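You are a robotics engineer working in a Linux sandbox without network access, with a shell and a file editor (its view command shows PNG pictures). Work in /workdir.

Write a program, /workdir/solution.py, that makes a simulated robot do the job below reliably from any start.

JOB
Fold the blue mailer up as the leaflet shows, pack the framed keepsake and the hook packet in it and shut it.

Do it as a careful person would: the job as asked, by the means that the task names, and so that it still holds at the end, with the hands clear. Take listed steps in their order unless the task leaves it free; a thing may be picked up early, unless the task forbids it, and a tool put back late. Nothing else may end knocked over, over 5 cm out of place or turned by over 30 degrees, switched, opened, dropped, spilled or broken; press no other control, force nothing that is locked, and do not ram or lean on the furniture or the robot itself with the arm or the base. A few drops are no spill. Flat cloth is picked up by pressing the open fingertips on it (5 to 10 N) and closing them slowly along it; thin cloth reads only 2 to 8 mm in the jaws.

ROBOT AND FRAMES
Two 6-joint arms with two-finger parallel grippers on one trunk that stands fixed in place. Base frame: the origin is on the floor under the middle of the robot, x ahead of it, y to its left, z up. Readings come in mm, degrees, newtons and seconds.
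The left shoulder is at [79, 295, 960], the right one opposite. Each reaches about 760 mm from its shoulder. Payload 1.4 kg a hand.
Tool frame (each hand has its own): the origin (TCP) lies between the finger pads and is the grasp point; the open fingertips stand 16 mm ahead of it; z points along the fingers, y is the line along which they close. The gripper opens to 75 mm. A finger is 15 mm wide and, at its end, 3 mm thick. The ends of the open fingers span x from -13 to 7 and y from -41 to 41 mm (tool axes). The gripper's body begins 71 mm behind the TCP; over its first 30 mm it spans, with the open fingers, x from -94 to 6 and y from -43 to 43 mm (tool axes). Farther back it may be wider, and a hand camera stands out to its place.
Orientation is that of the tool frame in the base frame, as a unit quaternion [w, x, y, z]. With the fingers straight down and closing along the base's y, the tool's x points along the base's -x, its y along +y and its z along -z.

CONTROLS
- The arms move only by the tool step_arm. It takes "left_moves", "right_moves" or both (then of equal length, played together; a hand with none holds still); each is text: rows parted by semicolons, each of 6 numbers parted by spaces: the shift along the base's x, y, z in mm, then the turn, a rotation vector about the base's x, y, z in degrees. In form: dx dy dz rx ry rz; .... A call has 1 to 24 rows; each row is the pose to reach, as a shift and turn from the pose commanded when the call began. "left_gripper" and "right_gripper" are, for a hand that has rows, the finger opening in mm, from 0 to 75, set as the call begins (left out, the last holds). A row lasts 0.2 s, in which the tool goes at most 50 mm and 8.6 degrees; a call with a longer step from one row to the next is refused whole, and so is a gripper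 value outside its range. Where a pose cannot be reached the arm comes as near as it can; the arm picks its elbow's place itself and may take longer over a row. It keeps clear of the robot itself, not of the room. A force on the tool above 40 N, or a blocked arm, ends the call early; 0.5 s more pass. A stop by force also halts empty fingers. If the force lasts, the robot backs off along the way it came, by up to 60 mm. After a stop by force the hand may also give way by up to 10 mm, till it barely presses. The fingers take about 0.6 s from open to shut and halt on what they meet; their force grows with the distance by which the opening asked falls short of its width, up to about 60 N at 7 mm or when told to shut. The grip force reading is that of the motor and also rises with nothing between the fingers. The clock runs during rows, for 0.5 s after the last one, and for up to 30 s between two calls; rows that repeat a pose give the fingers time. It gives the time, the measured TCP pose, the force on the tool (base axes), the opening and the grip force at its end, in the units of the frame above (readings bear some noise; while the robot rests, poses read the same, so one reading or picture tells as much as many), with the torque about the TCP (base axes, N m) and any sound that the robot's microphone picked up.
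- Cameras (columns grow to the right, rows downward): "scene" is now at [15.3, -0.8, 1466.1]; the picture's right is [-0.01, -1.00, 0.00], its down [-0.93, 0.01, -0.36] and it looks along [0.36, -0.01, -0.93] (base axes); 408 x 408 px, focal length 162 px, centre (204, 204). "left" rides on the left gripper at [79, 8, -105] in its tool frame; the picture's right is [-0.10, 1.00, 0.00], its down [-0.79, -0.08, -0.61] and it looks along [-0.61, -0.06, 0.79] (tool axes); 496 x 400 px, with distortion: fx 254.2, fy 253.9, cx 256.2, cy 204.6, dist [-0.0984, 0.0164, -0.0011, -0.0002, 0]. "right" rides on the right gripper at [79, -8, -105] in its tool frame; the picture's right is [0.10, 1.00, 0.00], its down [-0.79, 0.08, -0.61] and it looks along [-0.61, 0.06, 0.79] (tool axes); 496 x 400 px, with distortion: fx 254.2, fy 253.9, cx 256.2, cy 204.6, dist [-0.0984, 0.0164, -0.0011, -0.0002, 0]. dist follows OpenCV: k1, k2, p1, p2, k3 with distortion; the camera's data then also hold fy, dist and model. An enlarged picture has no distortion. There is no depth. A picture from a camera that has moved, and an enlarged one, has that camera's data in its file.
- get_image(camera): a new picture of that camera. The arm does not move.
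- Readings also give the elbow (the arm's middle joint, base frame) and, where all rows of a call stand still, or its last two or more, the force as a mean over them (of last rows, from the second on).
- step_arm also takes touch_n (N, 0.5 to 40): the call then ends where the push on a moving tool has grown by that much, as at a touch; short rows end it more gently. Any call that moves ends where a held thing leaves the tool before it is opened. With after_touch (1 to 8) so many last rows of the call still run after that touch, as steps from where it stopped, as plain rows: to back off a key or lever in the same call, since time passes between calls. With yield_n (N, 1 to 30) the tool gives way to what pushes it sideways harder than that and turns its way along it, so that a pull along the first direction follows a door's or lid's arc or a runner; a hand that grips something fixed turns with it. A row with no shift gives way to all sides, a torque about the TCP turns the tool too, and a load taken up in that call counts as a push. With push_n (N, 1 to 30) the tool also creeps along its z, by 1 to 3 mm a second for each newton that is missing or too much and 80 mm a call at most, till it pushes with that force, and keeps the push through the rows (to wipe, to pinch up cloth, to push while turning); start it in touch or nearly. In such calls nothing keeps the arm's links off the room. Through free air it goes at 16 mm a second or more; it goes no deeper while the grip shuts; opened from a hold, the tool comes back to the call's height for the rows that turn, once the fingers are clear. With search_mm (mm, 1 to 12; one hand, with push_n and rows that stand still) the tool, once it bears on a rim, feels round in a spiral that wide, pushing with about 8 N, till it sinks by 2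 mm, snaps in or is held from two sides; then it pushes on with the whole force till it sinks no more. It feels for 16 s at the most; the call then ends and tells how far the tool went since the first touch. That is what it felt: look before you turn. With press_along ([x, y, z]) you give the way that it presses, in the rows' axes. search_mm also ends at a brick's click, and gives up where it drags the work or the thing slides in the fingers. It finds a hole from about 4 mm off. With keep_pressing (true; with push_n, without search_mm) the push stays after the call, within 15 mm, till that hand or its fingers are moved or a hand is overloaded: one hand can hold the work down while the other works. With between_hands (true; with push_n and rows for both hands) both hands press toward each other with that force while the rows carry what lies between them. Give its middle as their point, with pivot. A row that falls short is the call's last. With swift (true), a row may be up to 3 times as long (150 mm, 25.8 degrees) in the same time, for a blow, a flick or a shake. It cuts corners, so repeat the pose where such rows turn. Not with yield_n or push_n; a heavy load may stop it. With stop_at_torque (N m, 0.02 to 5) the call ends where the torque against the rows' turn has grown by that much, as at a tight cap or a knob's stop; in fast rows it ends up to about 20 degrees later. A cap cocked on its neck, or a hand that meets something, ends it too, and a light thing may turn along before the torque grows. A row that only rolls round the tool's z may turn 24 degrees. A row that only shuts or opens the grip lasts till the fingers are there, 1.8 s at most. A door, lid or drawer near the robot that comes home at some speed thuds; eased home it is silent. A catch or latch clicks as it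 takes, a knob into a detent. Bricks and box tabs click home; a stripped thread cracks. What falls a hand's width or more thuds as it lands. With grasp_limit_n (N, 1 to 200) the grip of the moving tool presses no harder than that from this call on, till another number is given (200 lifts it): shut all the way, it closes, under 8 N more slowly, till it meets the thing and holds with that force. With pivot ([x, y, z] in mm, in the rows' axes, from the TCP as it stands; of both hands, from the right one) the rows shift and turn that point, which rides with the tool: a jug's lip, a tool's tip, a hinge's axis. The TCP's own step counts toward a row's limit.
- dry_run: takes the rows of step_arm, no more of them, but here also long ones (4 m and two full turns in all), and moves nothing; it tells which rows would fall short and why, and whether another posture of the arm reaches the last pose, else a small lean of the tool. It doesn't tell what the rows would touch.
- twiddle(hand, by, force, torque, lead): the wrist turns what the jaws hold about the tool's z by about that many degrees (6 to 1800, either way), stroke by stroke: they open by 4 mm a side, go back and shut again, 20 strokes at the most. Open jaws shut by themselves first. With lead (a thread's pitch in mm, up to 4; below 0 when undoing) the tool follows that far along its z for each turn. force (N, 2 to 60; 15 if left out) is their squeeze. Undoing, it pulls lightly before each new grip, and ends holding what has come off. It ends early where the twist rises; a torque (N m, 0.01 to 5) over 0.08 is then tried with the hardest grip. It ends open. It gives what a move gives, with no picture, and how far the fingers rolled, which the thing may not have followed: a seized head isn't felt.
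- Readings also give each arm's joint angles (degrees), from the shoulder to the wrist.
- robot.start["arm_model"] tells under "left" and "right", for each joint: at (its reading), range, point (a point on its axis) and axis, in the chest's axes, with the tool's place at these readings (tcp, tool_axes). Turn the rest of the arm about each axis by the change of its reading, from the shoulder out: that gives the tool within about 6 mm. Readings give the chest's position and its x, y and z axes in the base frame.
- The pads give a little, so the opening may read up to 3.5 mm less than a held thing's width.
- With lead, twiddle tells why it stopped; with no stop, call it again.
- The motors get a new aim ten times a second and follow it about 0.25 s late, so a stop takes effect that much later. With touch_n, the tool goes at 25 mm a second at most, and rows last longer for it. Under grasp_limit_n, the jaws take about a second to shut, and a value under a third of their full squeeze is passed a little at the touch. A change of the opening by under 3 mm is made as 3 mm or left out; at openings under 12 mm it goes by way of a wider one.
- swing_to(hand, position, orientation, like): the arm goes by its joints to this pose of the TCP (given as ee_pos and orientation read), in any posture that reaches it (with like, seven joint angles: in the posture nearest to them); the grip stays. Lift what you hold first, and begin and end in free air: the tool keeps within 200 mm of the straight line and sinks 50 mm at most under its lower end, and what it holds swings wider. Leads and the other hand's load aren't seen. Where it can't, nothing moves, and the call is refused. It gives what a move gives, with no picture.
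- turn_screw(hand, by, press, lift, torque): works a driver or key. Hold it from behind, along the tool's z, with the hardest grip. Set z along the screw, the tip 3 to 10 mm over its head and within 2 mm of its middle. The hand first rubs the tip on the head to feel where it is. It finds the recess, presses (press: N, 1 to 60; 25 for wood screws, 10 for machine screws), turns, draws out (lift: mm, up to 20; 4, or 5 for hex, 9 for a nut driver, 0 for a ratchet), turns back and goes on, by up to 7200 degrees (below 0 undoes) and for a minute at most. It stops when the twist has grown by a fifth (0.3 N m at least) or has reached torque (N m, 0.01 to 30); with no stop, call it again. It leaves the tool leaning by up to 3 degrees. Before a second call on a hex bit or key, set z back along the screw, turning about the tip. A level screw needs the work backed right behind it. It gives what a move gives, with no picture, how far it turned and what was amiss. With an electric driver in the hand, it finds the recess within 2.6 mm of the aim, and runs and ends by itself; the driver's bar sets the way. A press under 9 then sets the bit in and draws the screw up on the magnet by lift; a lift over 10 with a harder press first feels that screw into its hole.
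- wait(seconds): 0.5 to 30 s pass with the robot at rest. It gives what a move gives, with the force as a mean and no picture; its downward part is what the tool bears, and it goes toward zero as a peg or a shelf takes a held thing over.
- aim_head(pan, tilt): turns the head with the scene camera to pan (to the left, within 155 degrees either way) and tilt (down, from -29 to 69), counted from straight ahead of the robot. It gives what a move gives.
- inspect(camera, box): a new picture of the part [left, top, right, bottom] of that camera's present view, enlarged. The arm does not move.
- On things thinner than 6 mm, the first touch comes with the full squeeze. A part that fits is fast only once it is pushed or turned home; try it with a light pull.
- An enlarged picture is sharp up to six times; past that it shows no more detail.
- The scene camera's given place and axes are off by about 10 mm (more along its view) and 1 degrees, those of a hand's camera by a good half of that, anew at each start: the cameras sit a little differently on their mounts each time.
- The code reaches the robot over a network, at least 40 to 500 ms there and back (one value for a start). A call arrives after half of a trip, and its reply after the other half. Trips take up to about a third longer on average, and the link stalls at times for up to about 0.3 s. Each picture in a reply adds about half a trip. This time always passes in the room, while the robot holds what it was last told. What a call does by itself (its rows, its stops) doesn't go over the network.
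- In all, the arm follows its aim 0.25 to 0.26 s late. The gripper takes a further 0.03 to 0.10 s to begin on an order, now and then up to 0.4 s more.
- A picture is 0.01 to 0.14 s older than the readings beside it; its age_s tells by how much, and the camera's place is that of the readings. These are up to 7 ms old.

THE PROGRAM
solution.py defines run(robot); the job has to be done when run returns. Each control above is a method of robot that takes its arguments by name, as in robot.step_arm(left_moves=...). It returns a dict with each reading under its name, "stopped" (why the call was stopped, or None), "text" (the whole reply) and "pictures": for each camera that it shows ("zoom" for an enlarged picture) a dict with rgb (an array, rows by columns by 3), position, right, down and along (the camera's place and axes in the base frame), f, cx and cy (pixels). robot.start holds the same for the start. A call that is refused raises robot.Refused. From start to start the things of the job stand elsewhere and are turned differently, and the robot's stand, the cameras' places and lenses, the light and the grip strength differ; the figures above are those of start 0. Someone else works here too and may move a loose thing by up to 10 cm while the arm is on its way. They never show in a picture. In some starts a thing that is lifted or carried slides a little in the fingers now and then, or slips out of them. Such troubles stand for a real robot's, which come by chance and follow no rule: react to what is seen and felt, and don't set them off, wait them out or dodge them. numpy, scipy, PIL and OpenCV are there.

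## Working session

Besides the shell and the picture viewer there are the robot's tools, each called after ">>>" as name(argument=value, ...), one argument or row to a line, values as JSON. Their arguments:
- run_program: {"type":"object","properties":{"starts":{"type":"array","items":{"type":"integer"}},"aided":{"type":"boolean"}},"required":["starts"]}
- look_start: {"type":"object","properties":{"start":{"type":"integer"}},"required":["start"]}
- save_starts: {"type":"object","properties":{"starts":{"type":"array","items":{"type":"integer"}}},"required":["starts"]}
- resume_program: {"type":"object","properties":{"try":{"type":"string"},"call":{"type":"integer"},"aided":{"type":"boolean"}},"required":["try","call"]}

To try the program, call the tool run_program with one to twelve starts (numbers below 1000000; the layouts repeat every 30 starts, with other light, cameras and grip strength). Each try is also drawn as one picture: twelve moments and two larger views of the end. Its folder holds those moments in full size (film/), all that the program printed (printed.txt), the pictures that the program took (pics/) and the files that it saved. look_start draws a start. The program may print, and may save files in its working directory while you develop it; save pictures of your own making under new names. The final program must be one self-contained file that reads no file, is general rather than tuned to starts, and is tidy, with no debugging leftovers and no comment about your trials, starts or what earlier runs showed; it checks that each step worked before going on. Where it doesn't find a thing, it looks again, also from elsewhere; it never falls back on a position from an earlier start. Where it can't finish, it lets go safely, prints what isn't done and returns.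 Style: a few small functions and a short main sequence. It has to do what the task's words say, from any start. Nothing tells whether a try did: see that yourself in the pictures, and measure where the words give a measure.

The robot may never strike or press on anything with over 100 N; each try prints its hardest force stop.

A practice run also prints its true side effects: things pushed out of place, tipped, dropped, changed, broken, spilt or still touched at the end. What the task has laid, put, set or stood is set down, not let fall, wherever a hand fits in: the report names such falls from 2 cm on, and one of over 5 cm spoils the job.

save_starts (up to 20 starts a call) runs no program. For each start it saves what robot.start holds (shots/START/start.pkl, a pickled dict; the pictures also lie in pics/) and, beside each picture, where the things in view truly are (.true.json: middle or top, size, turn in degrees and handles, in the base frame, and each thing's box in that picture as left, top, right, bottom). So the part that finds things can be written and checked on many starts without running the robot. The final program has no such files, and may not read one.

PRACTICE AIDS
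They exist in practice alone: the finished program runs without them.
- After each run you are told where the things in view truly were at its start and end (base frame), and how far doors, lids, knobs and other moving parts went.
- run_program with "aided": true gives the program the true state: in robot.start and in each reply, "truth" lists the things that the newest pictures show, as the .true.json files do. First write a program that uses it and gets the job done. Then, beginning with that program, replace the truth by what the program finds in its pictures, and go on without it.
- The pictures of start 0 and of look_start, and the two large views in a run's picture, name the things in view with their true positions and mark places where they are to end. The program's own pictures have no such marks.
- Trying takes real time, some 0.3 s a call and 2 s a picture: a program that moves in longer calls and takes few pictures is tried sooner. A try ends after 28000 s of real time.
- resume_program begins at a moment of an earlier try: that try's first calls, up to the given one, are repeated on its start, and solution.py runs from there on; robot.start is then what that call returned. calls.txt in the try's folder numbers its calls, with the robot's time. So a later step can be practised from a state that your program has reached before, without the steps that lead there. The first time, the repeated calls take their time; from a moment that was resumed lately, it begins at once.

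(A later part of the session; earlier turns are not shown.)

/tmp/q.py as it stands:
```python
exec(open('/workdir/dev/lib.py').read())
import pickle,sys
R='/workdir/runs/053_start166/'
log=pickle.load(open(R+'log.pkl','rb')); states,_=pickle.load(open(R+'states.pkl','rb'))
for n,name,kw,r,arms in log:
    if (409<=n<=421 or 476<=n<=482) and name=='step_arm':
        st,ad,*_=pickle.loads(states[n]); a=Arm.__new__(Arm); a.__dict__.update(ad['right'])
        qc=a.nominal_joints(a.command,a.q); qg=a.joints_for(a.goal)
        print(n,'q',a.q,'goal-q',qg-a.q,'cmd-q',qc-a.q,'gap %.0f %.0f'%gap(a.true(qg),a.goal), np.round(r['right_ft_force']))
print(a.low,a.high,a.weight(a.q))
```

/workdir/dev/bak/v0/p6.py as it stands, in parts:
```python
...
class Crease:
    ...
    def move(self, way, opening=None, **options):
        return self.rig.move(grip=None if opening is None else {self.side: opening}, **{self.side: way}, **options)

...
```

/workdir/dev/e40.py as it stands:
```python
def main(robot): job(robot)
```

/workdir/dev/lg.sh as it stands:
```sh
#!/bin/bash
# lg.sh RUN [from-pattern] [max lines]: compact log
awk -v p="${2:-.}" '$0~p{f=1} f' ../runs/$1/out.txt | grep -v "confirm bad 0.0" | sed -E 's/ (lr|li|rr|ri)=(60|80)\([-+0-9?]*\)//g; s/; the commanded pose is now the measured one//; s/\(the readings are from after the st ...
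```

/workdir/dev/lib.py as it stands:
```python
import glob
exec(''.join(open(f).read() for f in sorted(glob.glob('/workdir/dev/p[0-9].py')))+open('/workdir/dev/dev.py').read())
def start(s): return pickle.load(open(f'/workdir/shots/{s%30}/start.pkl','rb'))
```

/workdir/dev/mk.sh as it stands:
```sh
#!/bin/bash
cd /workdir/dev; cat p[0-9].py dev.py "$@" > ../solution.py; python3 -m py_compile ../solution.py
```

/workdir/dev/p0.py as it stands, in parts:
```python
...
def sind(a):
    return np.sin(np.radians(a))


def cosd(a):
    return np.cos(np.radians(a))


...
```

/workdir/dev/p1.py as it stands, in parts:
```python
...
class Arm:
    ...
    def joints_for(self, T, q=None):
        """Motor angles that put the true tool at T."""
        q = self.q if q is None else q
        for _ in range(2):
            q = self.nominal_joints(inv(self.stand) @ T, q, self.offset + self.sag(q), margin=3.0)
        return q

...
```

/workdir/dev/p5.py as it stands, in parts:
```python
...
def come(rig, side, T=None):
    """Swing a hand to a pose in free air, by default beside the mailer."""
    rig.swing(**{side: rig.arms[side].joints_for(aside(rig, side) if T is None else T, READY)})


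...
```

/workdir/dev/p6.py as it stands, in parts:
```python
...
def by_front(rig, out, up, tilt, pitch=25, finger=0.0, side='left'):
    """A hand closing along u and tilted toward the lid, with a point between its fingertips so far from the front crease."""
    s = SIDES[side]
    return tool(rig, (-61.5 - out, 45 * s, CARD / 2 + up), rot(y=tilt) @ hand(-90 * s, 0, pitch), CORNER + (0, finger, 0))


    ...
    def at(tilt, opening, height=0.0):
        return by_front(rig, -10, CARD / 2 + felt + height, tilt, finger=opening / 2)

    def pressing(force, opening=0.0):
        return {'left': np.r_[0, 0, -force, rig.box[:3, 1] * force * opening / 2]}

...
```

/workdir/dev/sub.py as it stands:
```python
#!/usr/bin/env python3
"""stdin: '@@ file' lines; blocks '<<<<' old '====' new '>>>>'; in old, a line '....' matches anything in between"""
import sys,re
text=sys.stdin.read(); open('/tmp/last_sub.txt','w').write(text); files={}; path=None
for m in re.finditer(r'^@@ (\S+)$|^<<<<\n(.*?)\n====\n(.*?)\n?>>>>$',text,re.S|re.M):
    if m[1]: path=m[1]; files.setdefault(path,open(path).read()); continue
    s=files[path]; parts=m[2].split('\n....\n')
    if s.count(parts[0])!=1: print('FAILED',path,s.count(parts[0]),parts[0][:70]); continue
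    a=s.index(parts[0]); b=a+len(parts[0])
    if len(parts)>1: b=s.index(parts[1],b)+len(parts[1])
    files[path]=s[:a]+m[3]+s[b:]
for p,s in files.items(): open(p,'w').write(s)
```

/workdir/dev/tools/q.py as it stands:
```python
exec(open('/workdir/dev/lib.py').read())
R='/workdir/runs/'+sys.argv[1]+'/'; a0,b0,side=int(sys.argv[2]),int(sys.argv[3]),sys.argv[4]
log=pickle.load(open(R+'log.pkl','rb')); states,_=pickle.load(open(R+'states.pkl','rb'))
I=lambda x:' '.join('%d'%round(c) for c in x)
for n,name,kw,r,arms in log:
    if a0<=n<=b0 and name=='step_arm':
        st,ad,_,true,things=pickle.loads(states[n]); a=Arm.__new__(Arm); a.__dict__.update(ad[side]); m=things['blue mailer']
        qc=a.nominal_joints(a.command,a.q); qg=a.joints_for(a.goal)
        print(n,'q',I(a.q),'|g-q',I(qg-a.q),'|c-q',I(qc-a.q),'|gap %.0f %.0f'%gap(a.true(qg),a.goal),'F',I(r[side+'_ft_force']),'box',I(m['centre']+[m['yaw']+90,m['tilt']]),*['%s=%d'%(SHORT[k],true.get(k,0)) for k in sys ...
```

```bash
cd /workdir/dev; python3 tools/q.py 062_start223 83 84 left front | cut -c1-120; python3 tools/q.py 062_start234 167 168 left front | cut -c1-120; python3 tools/q.py 062_start233 84 85 left front | cut -c1-120; ./lg.sh 062_start218 "creasing" 22; ./lg.sh 062_start222 "right wing" 9; ./lg.sh 062_start230 "left wall" 12
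```

```text
83 q 21 51 91 66 54 -70 |g-q 0 -1 1 -2 -1 0 |c-q 0 6 2 -13 6 -2 |gap 0 0 F -4 -2 21 box 393 88 741 1 0 F=41
84 q 19 64 74 84 52 -75 |g-q 0 -1 1 -2 -1 0 |c-q 0 5 1 -18 6 -3 |gap 0 0 F -3 0 24 box 393 88 741 1 0 F=52
167 q 7 52 90 73 65 -89 |g-q 0 -1 0 -1 -1 1 |c-q 0 5 1 -15 2 -2 |gap 0 0 F -4 1 23 box 409 182 742 -3 0 F=55
168 q 7 62 77 85 65 -89 |g-q 0 -1 -1 0 -1 1 |c-q 0 5 0 -18 2 -1 |gap 0 3 F -11 2 28 box 409 182 742 -3 0 F=64
84 q 18 58 75 75 56 -71 |g-q 0 -1 1 -1 -1 1 |c-q 0 7 2 -13 5 -1 |gap 0 0 F -2 0 27 box 440 90 742 0 0 F=42
85 q 17 67 63 87 55 -73 |g-q 0 -1 1 -2 -1 3 |c-q -1 7 2 -16 5 1 |gap 0 5 F -2 0 24 box 441 90 742 0 0 F=48
== creasing the tuck flap 534
#549 pinch 1.9 | T=2 lw=91 | l [54.8 1.8 199.5] e[-3.6 -0.3 -2.8] F[-1 1 1] o2
#554 held | tilt 1 z 3 B=85 L=-12 T=105 | l [85.5 0.3 180.6] e[0.9 -1.8 5.8] F[-6 0 6] o2 p[3 0 -3] | r [-12.4 -99.4 62.8] e[-0.4 0.6 -1.2] F[-3 0 10] o0 p[0 0 -9]
#563 look bad 0.008 at [432 97 -1] moved [0.5 -4.9 -1.1] err [1.8 -0.9 -0.2] | L=4(+2?) T=61(-1)
#563 look bad 0.016 at [432 97 -1] moved [0.6 -5.2 -1.2] err [2. -1.3 -0.3] | L=12(+11?) T=8(-54)
== shutting the lid 563
#597 held | d(2 0 -1) B=91? L=81 T=98 rr=95 ri=84 rw=113 | l [-48. 0.2 71.3] e[11.9 1. 11.8] F[-4 0 22] o75 p[1 0 -13] | r [-11.3 -96.6 58.1] e[0.7 3.4 -5.9] F[1 3 7] o0 p[0 0 -9]
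#604 held | d(-5 -5 -1) L=72? T=102? rw=95
#606 look bad 0.003 at [428 91 -2] moved [-3.7 -6.5 -1.6] err [1.1 -1.5 -0.8] | L=89(+18) T=90(-12) rr=81(-14?) ri=99(+15?)
#610 look bad 0.007 at [426 83 -2] moved [-1.4 -8.1 0.4] err [-0.5 -9.6 -0.4] | L=71(+0) T=90(-12) rr=81(-14) ri=99(+15?)
== shutting the lid 612
#628 held | L=92 T=88 | l [-59.7 1.5 60.9] e[0.2 2.3 1.4] F[-2 -2 20] o75 p[1 0 -13] | r [-12.7 -100.8 67.1] e[-0.7 -0.8 3.1] F[-5 -3 14] o0 p[0 0 -9]
#635 held | 
#637 look bad 0.003 at [428 91 -2] moved [-0. 0.4 -0.] err [1. -1.1 -0.8] | L=90(-2?) T=90(+2) rr=81(-13?) ri=99(+14?)
#640 look bad 0.003 at [426 83 -2] moved [-1.6 -8.5 0.3] err [-0.7 -9.5 -0.5] | L=89(-2) rr=81(-13) ri=99(+14?)
real 1990 s
== folding the right wing in 513
#521 pinch 2.7 | d(-3 -1 0) | l [-63.6 40.5 41.3] e[-1.4 0.9 -0.7] F[0 0 0] o3
#522 look bad 0.000 at [417 74 0] moved [-1. -0.2 -0.4] err [1.8 0.4 -0.5] | 
#539 held | d(-4 5 1) B=91? L=-2 rw=154 | l [-65.8 43.2 41.5] e[-4.3 3.9 -0.4] F[1 0 0] o3 | r [55.7 -64.4 120.5] e[-0.7 -4.1 -1.4] F[-8 -3 1] o15
#545 look bad 0.002 at [415 80 1] moved [-1.9 5.3 1.1] err [2. -0. -0.4] | L=1(+1?) T=-1(-1?) rw=86(+0?)
== folding the right wing in 545
#553 pinch 2.7 | L=0 rw=86? | l [-63.1 40.3 42.6] e[-0.9 0.8 0.6] F[-3 1 0] o3
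#554 look bad 0.000 at [416 80 1] moved [1. 0. 0.1] err [2. 0. -0.3] | 
#573 held | d(-3 0 0) rw=162 | l [-65.2 40.6 42.6] e[-2. 0.9 0.6] F[-4 2 1] o3 | r [54.1 -63.7 119.7] e[-1.3 -3.4 -1.8] F[-7 -3 1] o12
== locking the left wall 343
#392 clicks 2 | lfe=90 lbe=90? lo=90 lr=79? li=100
#397 look bad 0.000 at [396 100 0] moved [1.4 -0.7 0.3] err [2.2 0.3 -0.4] | F=86(-1) B=90(+3?) lo=90(+1) lr=63(-16) li=82(-18)
== locking the left wall 397
 NOTE 417 heard: click, click
#422 clicks 4 | F=89 B=89
#427 look bad 0.000 at [395 100 0] moved [-1. -0.3 0.1] err [1.2 0. -0.3] | L=-1(-1?)
== packing the goods 427
#428 head keepsake [493. -301.6 77.4] z746 true [489.0, -318.0, 754.0] 76
#429 head keepsake [494.2 -301.3 76.9] z746 true [489.0, -318.0, 754.0] 76
#430 head packet [527.1 -202.6 158.5] z746 true [523.0, -218.0, 754.0] 157
#431 head packet [526.9 -202.4 158.4] z746 true [523.0, -218.0, 754.0] 157
```

```bash
cd /workdir/dev; for f in ../runs/05[34]*/out.txt ../runs/062*/out.txt; do echo -n "${f:17:3}:"; grep "held" $f | grep -E "p\[ *0 +0 +-9\]" | grep -oE "\| r .*" | grep -oE "e\[[^]]*\]" | sed -E 's/e\[ *//; s/\]//' | awk '{printf " (%.0f,%.0f)", $2,$3}'; echo -n "; "; done; echo; cat p7.py
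```

```text
154: (-2,-4) (-2,-4); 156: (-2,-0) (2,0); 159: (0,1) (0,1); 160: (-1,1) (4,1); 161: (-2,-1) (-1,-0); 166: (-0,1) (1,1); 169: (-1,1) (-0,1); 174:; 175: (-1,-2) (-4,-4); 177: (-1,-0) (2,0); 178: (1,2) (0,2); 179: (1,1) (-0,1); 180: (-2,-0) (0,-0); 181: (-2,2) (1,2); 182: (-1,2) (1,2); 183: (0,-1) (0,-1); 185: (-1,2) (1,2); 188: (1,-3) (0,-0); 192: (2,1) (3,1); 195: (-2,-1) (-1,-1); 196: (-0,1) (-0,2); 201: (-1,-1) (-1,-1); 203:; 204:; 217: (-2,-0) (-0,-0); 218: (1,-1) (3,-6) (-1,3); 222: (-1,-2) (0,-2); 223: (-1,2) (-0,2); 224: (-0,2) (-1,2); 226: (-0,2) (2,2); 227: (-1,0) (-2,-0); 228: (-1,2) (0,2); 230: (-0,0) (-2,-1); 232: (0,2) (0,2); 233: (-0,1) (0,1); 234:; 


# ---------------------------------------------------------------- ears and side walls

EAR_IN = 72
LOCKED = {'outer': 90, 'rim': 81, 'inner': 99, 'front ear': 90, 'back ear': 90}


def push_ear(rig, side, wall, peak):
    """Sweep an ear round with the shut fingers, far enough past square that it stays square."""
    s, t, name = SIDES[side], 1 if wall == 'back' else -1, f'{side} {wall} ear'
    postures = {'front': [(-80, -22, 33), (-80, -14, 45), (-80, 8, 46), (-80, 17, 44)],
                'back': [(-8, 45, 6), (0, 48, 22), (0, 45, 36), (0, 33, 40)]}[wall]

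    def at(angle, behind=4, outward=0, up=0):
        height = np.interp(angle, [0, 75, 145], [12, 31, 13])
        place = apply(panel_frames(np.eye(4), {**rig.angles, name: angle})[name], (t * (61.5 + height), s * 144, -behind))
        yaw, roll, pitch = (np.interp(angle, [0, 45, 90, 140], column) for column in zip(*postures))
        return tool(rig, place + (0, s * outward, up), hand(s * yaw, -s * roll, pitch))

    first = min(rig.angles.get(name, 0), 70) - 8
    come(rig, side)
    rig.move(grip={side: 0}, pace=40, **{side: at(first, 22, 70, 80)})
    rig.move(**{side: [at(first, 22, 50, 15), at(first, 18)]})
    load = panel_frames(rig.box, {**rig.angles, name: peak})[name][:3, 2]
    rig.move(pace=10, push={side: 1.3 * load}, **{side: [at(a) for a in np.linspace(first, peak, 9)]})
    rig.call('wait', seconds=8)
    rig.move(**{side: [at(a) for a in (115, 85, 60)] + [at(60, 15, 40, 80)]})


def fold_ears(rig, side):
    hold_floor(rig, OTHER[side])
    for wall in ('back', 'front'):
        if rig.angles[f'{side} {wall} ear'] < EAR_IN:
            push_ear(rig, side, wall, 146)
    stand_back(rig, OTHER[side])


def bend_sides(rig):
    """Tip the mailer onto each side in turn, which leaves the outer walls standing off the table."""
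    grasp = grab_front(rig)
    for side, s in SIDES.items():
        if rig.angles[f'{side} outer'] < 17:
            rig.move(left=[rolled(rig, 103 * s, a) @ grasp for a in (15, 30, 45)], push={'left': (0, 0, -2)})
            rig.call('wait', seconds=5)
            rig.move(left=[rolled(rig, 103 * s, a) @ grasp for a in (30, 15, 0)])
    let_go_front(rig)


def jaws(rig, side, place, lean, finger=0.0, u=-6, pitch=22):
    """The tool pose, leaning outward, with a point between the fingertips at a place (outward, up) beside the floor."""
    s = SIDES[side]
    return tool(rig, (u, s * place[0], place[1]), hand(0, -s * lean, pitch), TIP + (0, s * finger, 0))


def square_wall(rig, side, wall):
    """Nudge a wall that has sagged outward back upright."""
    s, t = SIDES[side], 1 if wall == 'back' else -1
    R = {'front': hand(-75 * s, 30 * s, 35), 'back': hand(8 * s, -62 * s, -10)}[wall]

    def at(out, v=86, z=42):
        return tool(rig, (t * (63 + out), s * v, z), R, CORNER if wall == 'back' else TIP)

    come(rig, side)
    rig.move(grip={side: 0}, pace=30, **{side: [at(25, 200, 110), at(30, 130, 60), at(28)]})
    rig.move(pace=8, push={side: -t * rig.box[:3, 0]}, hold=2, **{side: at(1 if wall == 'back' else -3)})
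    rig.move(pace=30, **{side: [at(25), at(28, 130, 60), at(25, 200, 110)]})


def on_chain(outer, bend, reach=48):
    """A point (outward, up) on the outside of the inner wall, with the outer wall and both top creases at these angles."""
    legs = ((61.1, outer), (6.7, outer + bend), (reach, outer + 2 * bend), (-2, outer + 2 * bend + 90))
    return np.array([103.2, CARD / 2]) + sum(length * np.array([cosd(a), sind(a)]) for length, a in legs)


def roll_side(rig, side, clicks):
    """Raise an outer wall, roll the inner wall over the ears and squeeze until its tabs are in their slots."""
    def go(way, opening=None, **options):
        rig.move(grip=None if opening is None else {side: opening}, **{side: way}, **options)

    come(rig, side)
    go(jaws(rig, side, (262, 70), 45), 0, pace=40, grasp_limit_n=200)
    go([jaws(rig, side, (250, 22), 45), jaws(rig, side, (217, 18), 45)])
    go([jaws(rig, side, on_chain(a, bend), 45 + a / 5, -2) for a, bend in ((22, 0), (36, 2), (50, 4), (62, 8), (72, 14))], pace=12)
    for opening in (20, 40, 62):
        go(jaws(rig, side, on_chain(72, 14), 60, -opening / 2 - 2), opening, rows=2)
    for outer, bend, height in ((80, 24, 50), (85, 35, 48), (88, 47, 46), (90, 58, 40), (90, 70, 29)):
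        lower = np.array([105 + height * cosd(outer), height])
        out, down = lower - on_chain(outer, bend)
        opening = np.hypot(out, down)
        go(jaws(rig, side, lower, np.degrees(np.arctan2(-down, out)), opening / 2), opening, pace=10, rows=3)
    go(jaws(rig, side, (105, 22), 0, 13), 26, pace=10, rows=3, push={side: (0, 0, -3)})
    astride = jaws(rig, side, (100, 25), 0)
    for squeeze in (12, 16, 20):
        go(astride, 0, hold=6, grasp_limit_n=45)
        go(astride, 14, hold=3, grasp_limit_n=200)
        go(astride, 0, hold=6, grasp_limit_n=squeeze)
        for force in (8, 14, 19, 24):
            if rig.clicks < clicks:
                go(raised(astride, -4), push={side: (0, 0, -force)}, hold=2)
        go(astride, rows=3)
        go(astride, 20, hold=2, grasp_limit_n=200)
        if rig.clicks >= clicks:
            break
    go([jaws(rig, side, (100, 85), 0), aside(rig, side)])


def lock_side(rig, side, clicks):
    """Square the front and back walls, then roll one side wall over their ears until so many clicks have been heard."""
    hold_floor(rig, OTHER[side])
    for wall in ('back', 'front'):
        if rig.angles[wall] < 88 and side == 'right':
            square_wall(rig, side, wall)
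    roll_side(rig, side, clicks)
    stand_back(rig, OTHER[side])
    if rig.clicks >= clicks:
        rig.angles.update({f'{side} {name}': angle for name, angle in LOCKED.items()}, front=89, back=90)
```

```bash
cd /workdir/dev; ./sub.py <<'EOF'
@@ p6.py
<<<<
    for tilt in (36, 48):
        rig.move(left=at(tilt, 57), push=pressing(23, 57), pace=32, ease=tilt == 48, hold=10 * (tilt == 48))
====
    most = next((tilt for tilt in range(48, 36, -2) if arm.joints_for(at(tilt, 57))[3] < arm.high[3] - 6), 36)
    for tilt, last in ((most - 12, False), (most, True)):
        rig.move(left=at(tilt, 57), push=pressing(23, 57), pace=32, ease=last, hold=12 * last)
>>>>
<<<<
    def behind(angle, out, up=-22.0):
        return by_front(rig, 60 * cosd(angle) + out, max(60 * sind(angle) + up, 3), 0, 42, -35)
====
    def behind(angle, out, up):
        return by_front(rig, 60 * cosd(angle) + out, 60 * sind(angle) + up, 0, 42, -35)
>>>>
<<<<
    rest = rig.angles['front']
    come(rig, 'left')
====
    rest = rig.angles['front']
    under = max(3 - 60 * sind(rest), -22)
    come(rig, 'left')
>>>>
<<<<
    rig.move(left=[behind(rest, 8), behind(rest, -2)], pace=10)
====
    rig.move(left=[behind(rest, 8, under), behind(rest, -2, under)], pace=10)
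>>>>
<<<<
behind(angle, -3), push
====
behind(angle, -3, under), push
>>>>
@@ p9.py
<<<<
rig.angles['front'] < 13 else
====
rig.angles['front'] < 18 else
>>>>
EOF
mkdir -p bak/v5; cp p?.py dev.py bak/v5; ./mk.sh e40.py
```

```text
(no output)
```

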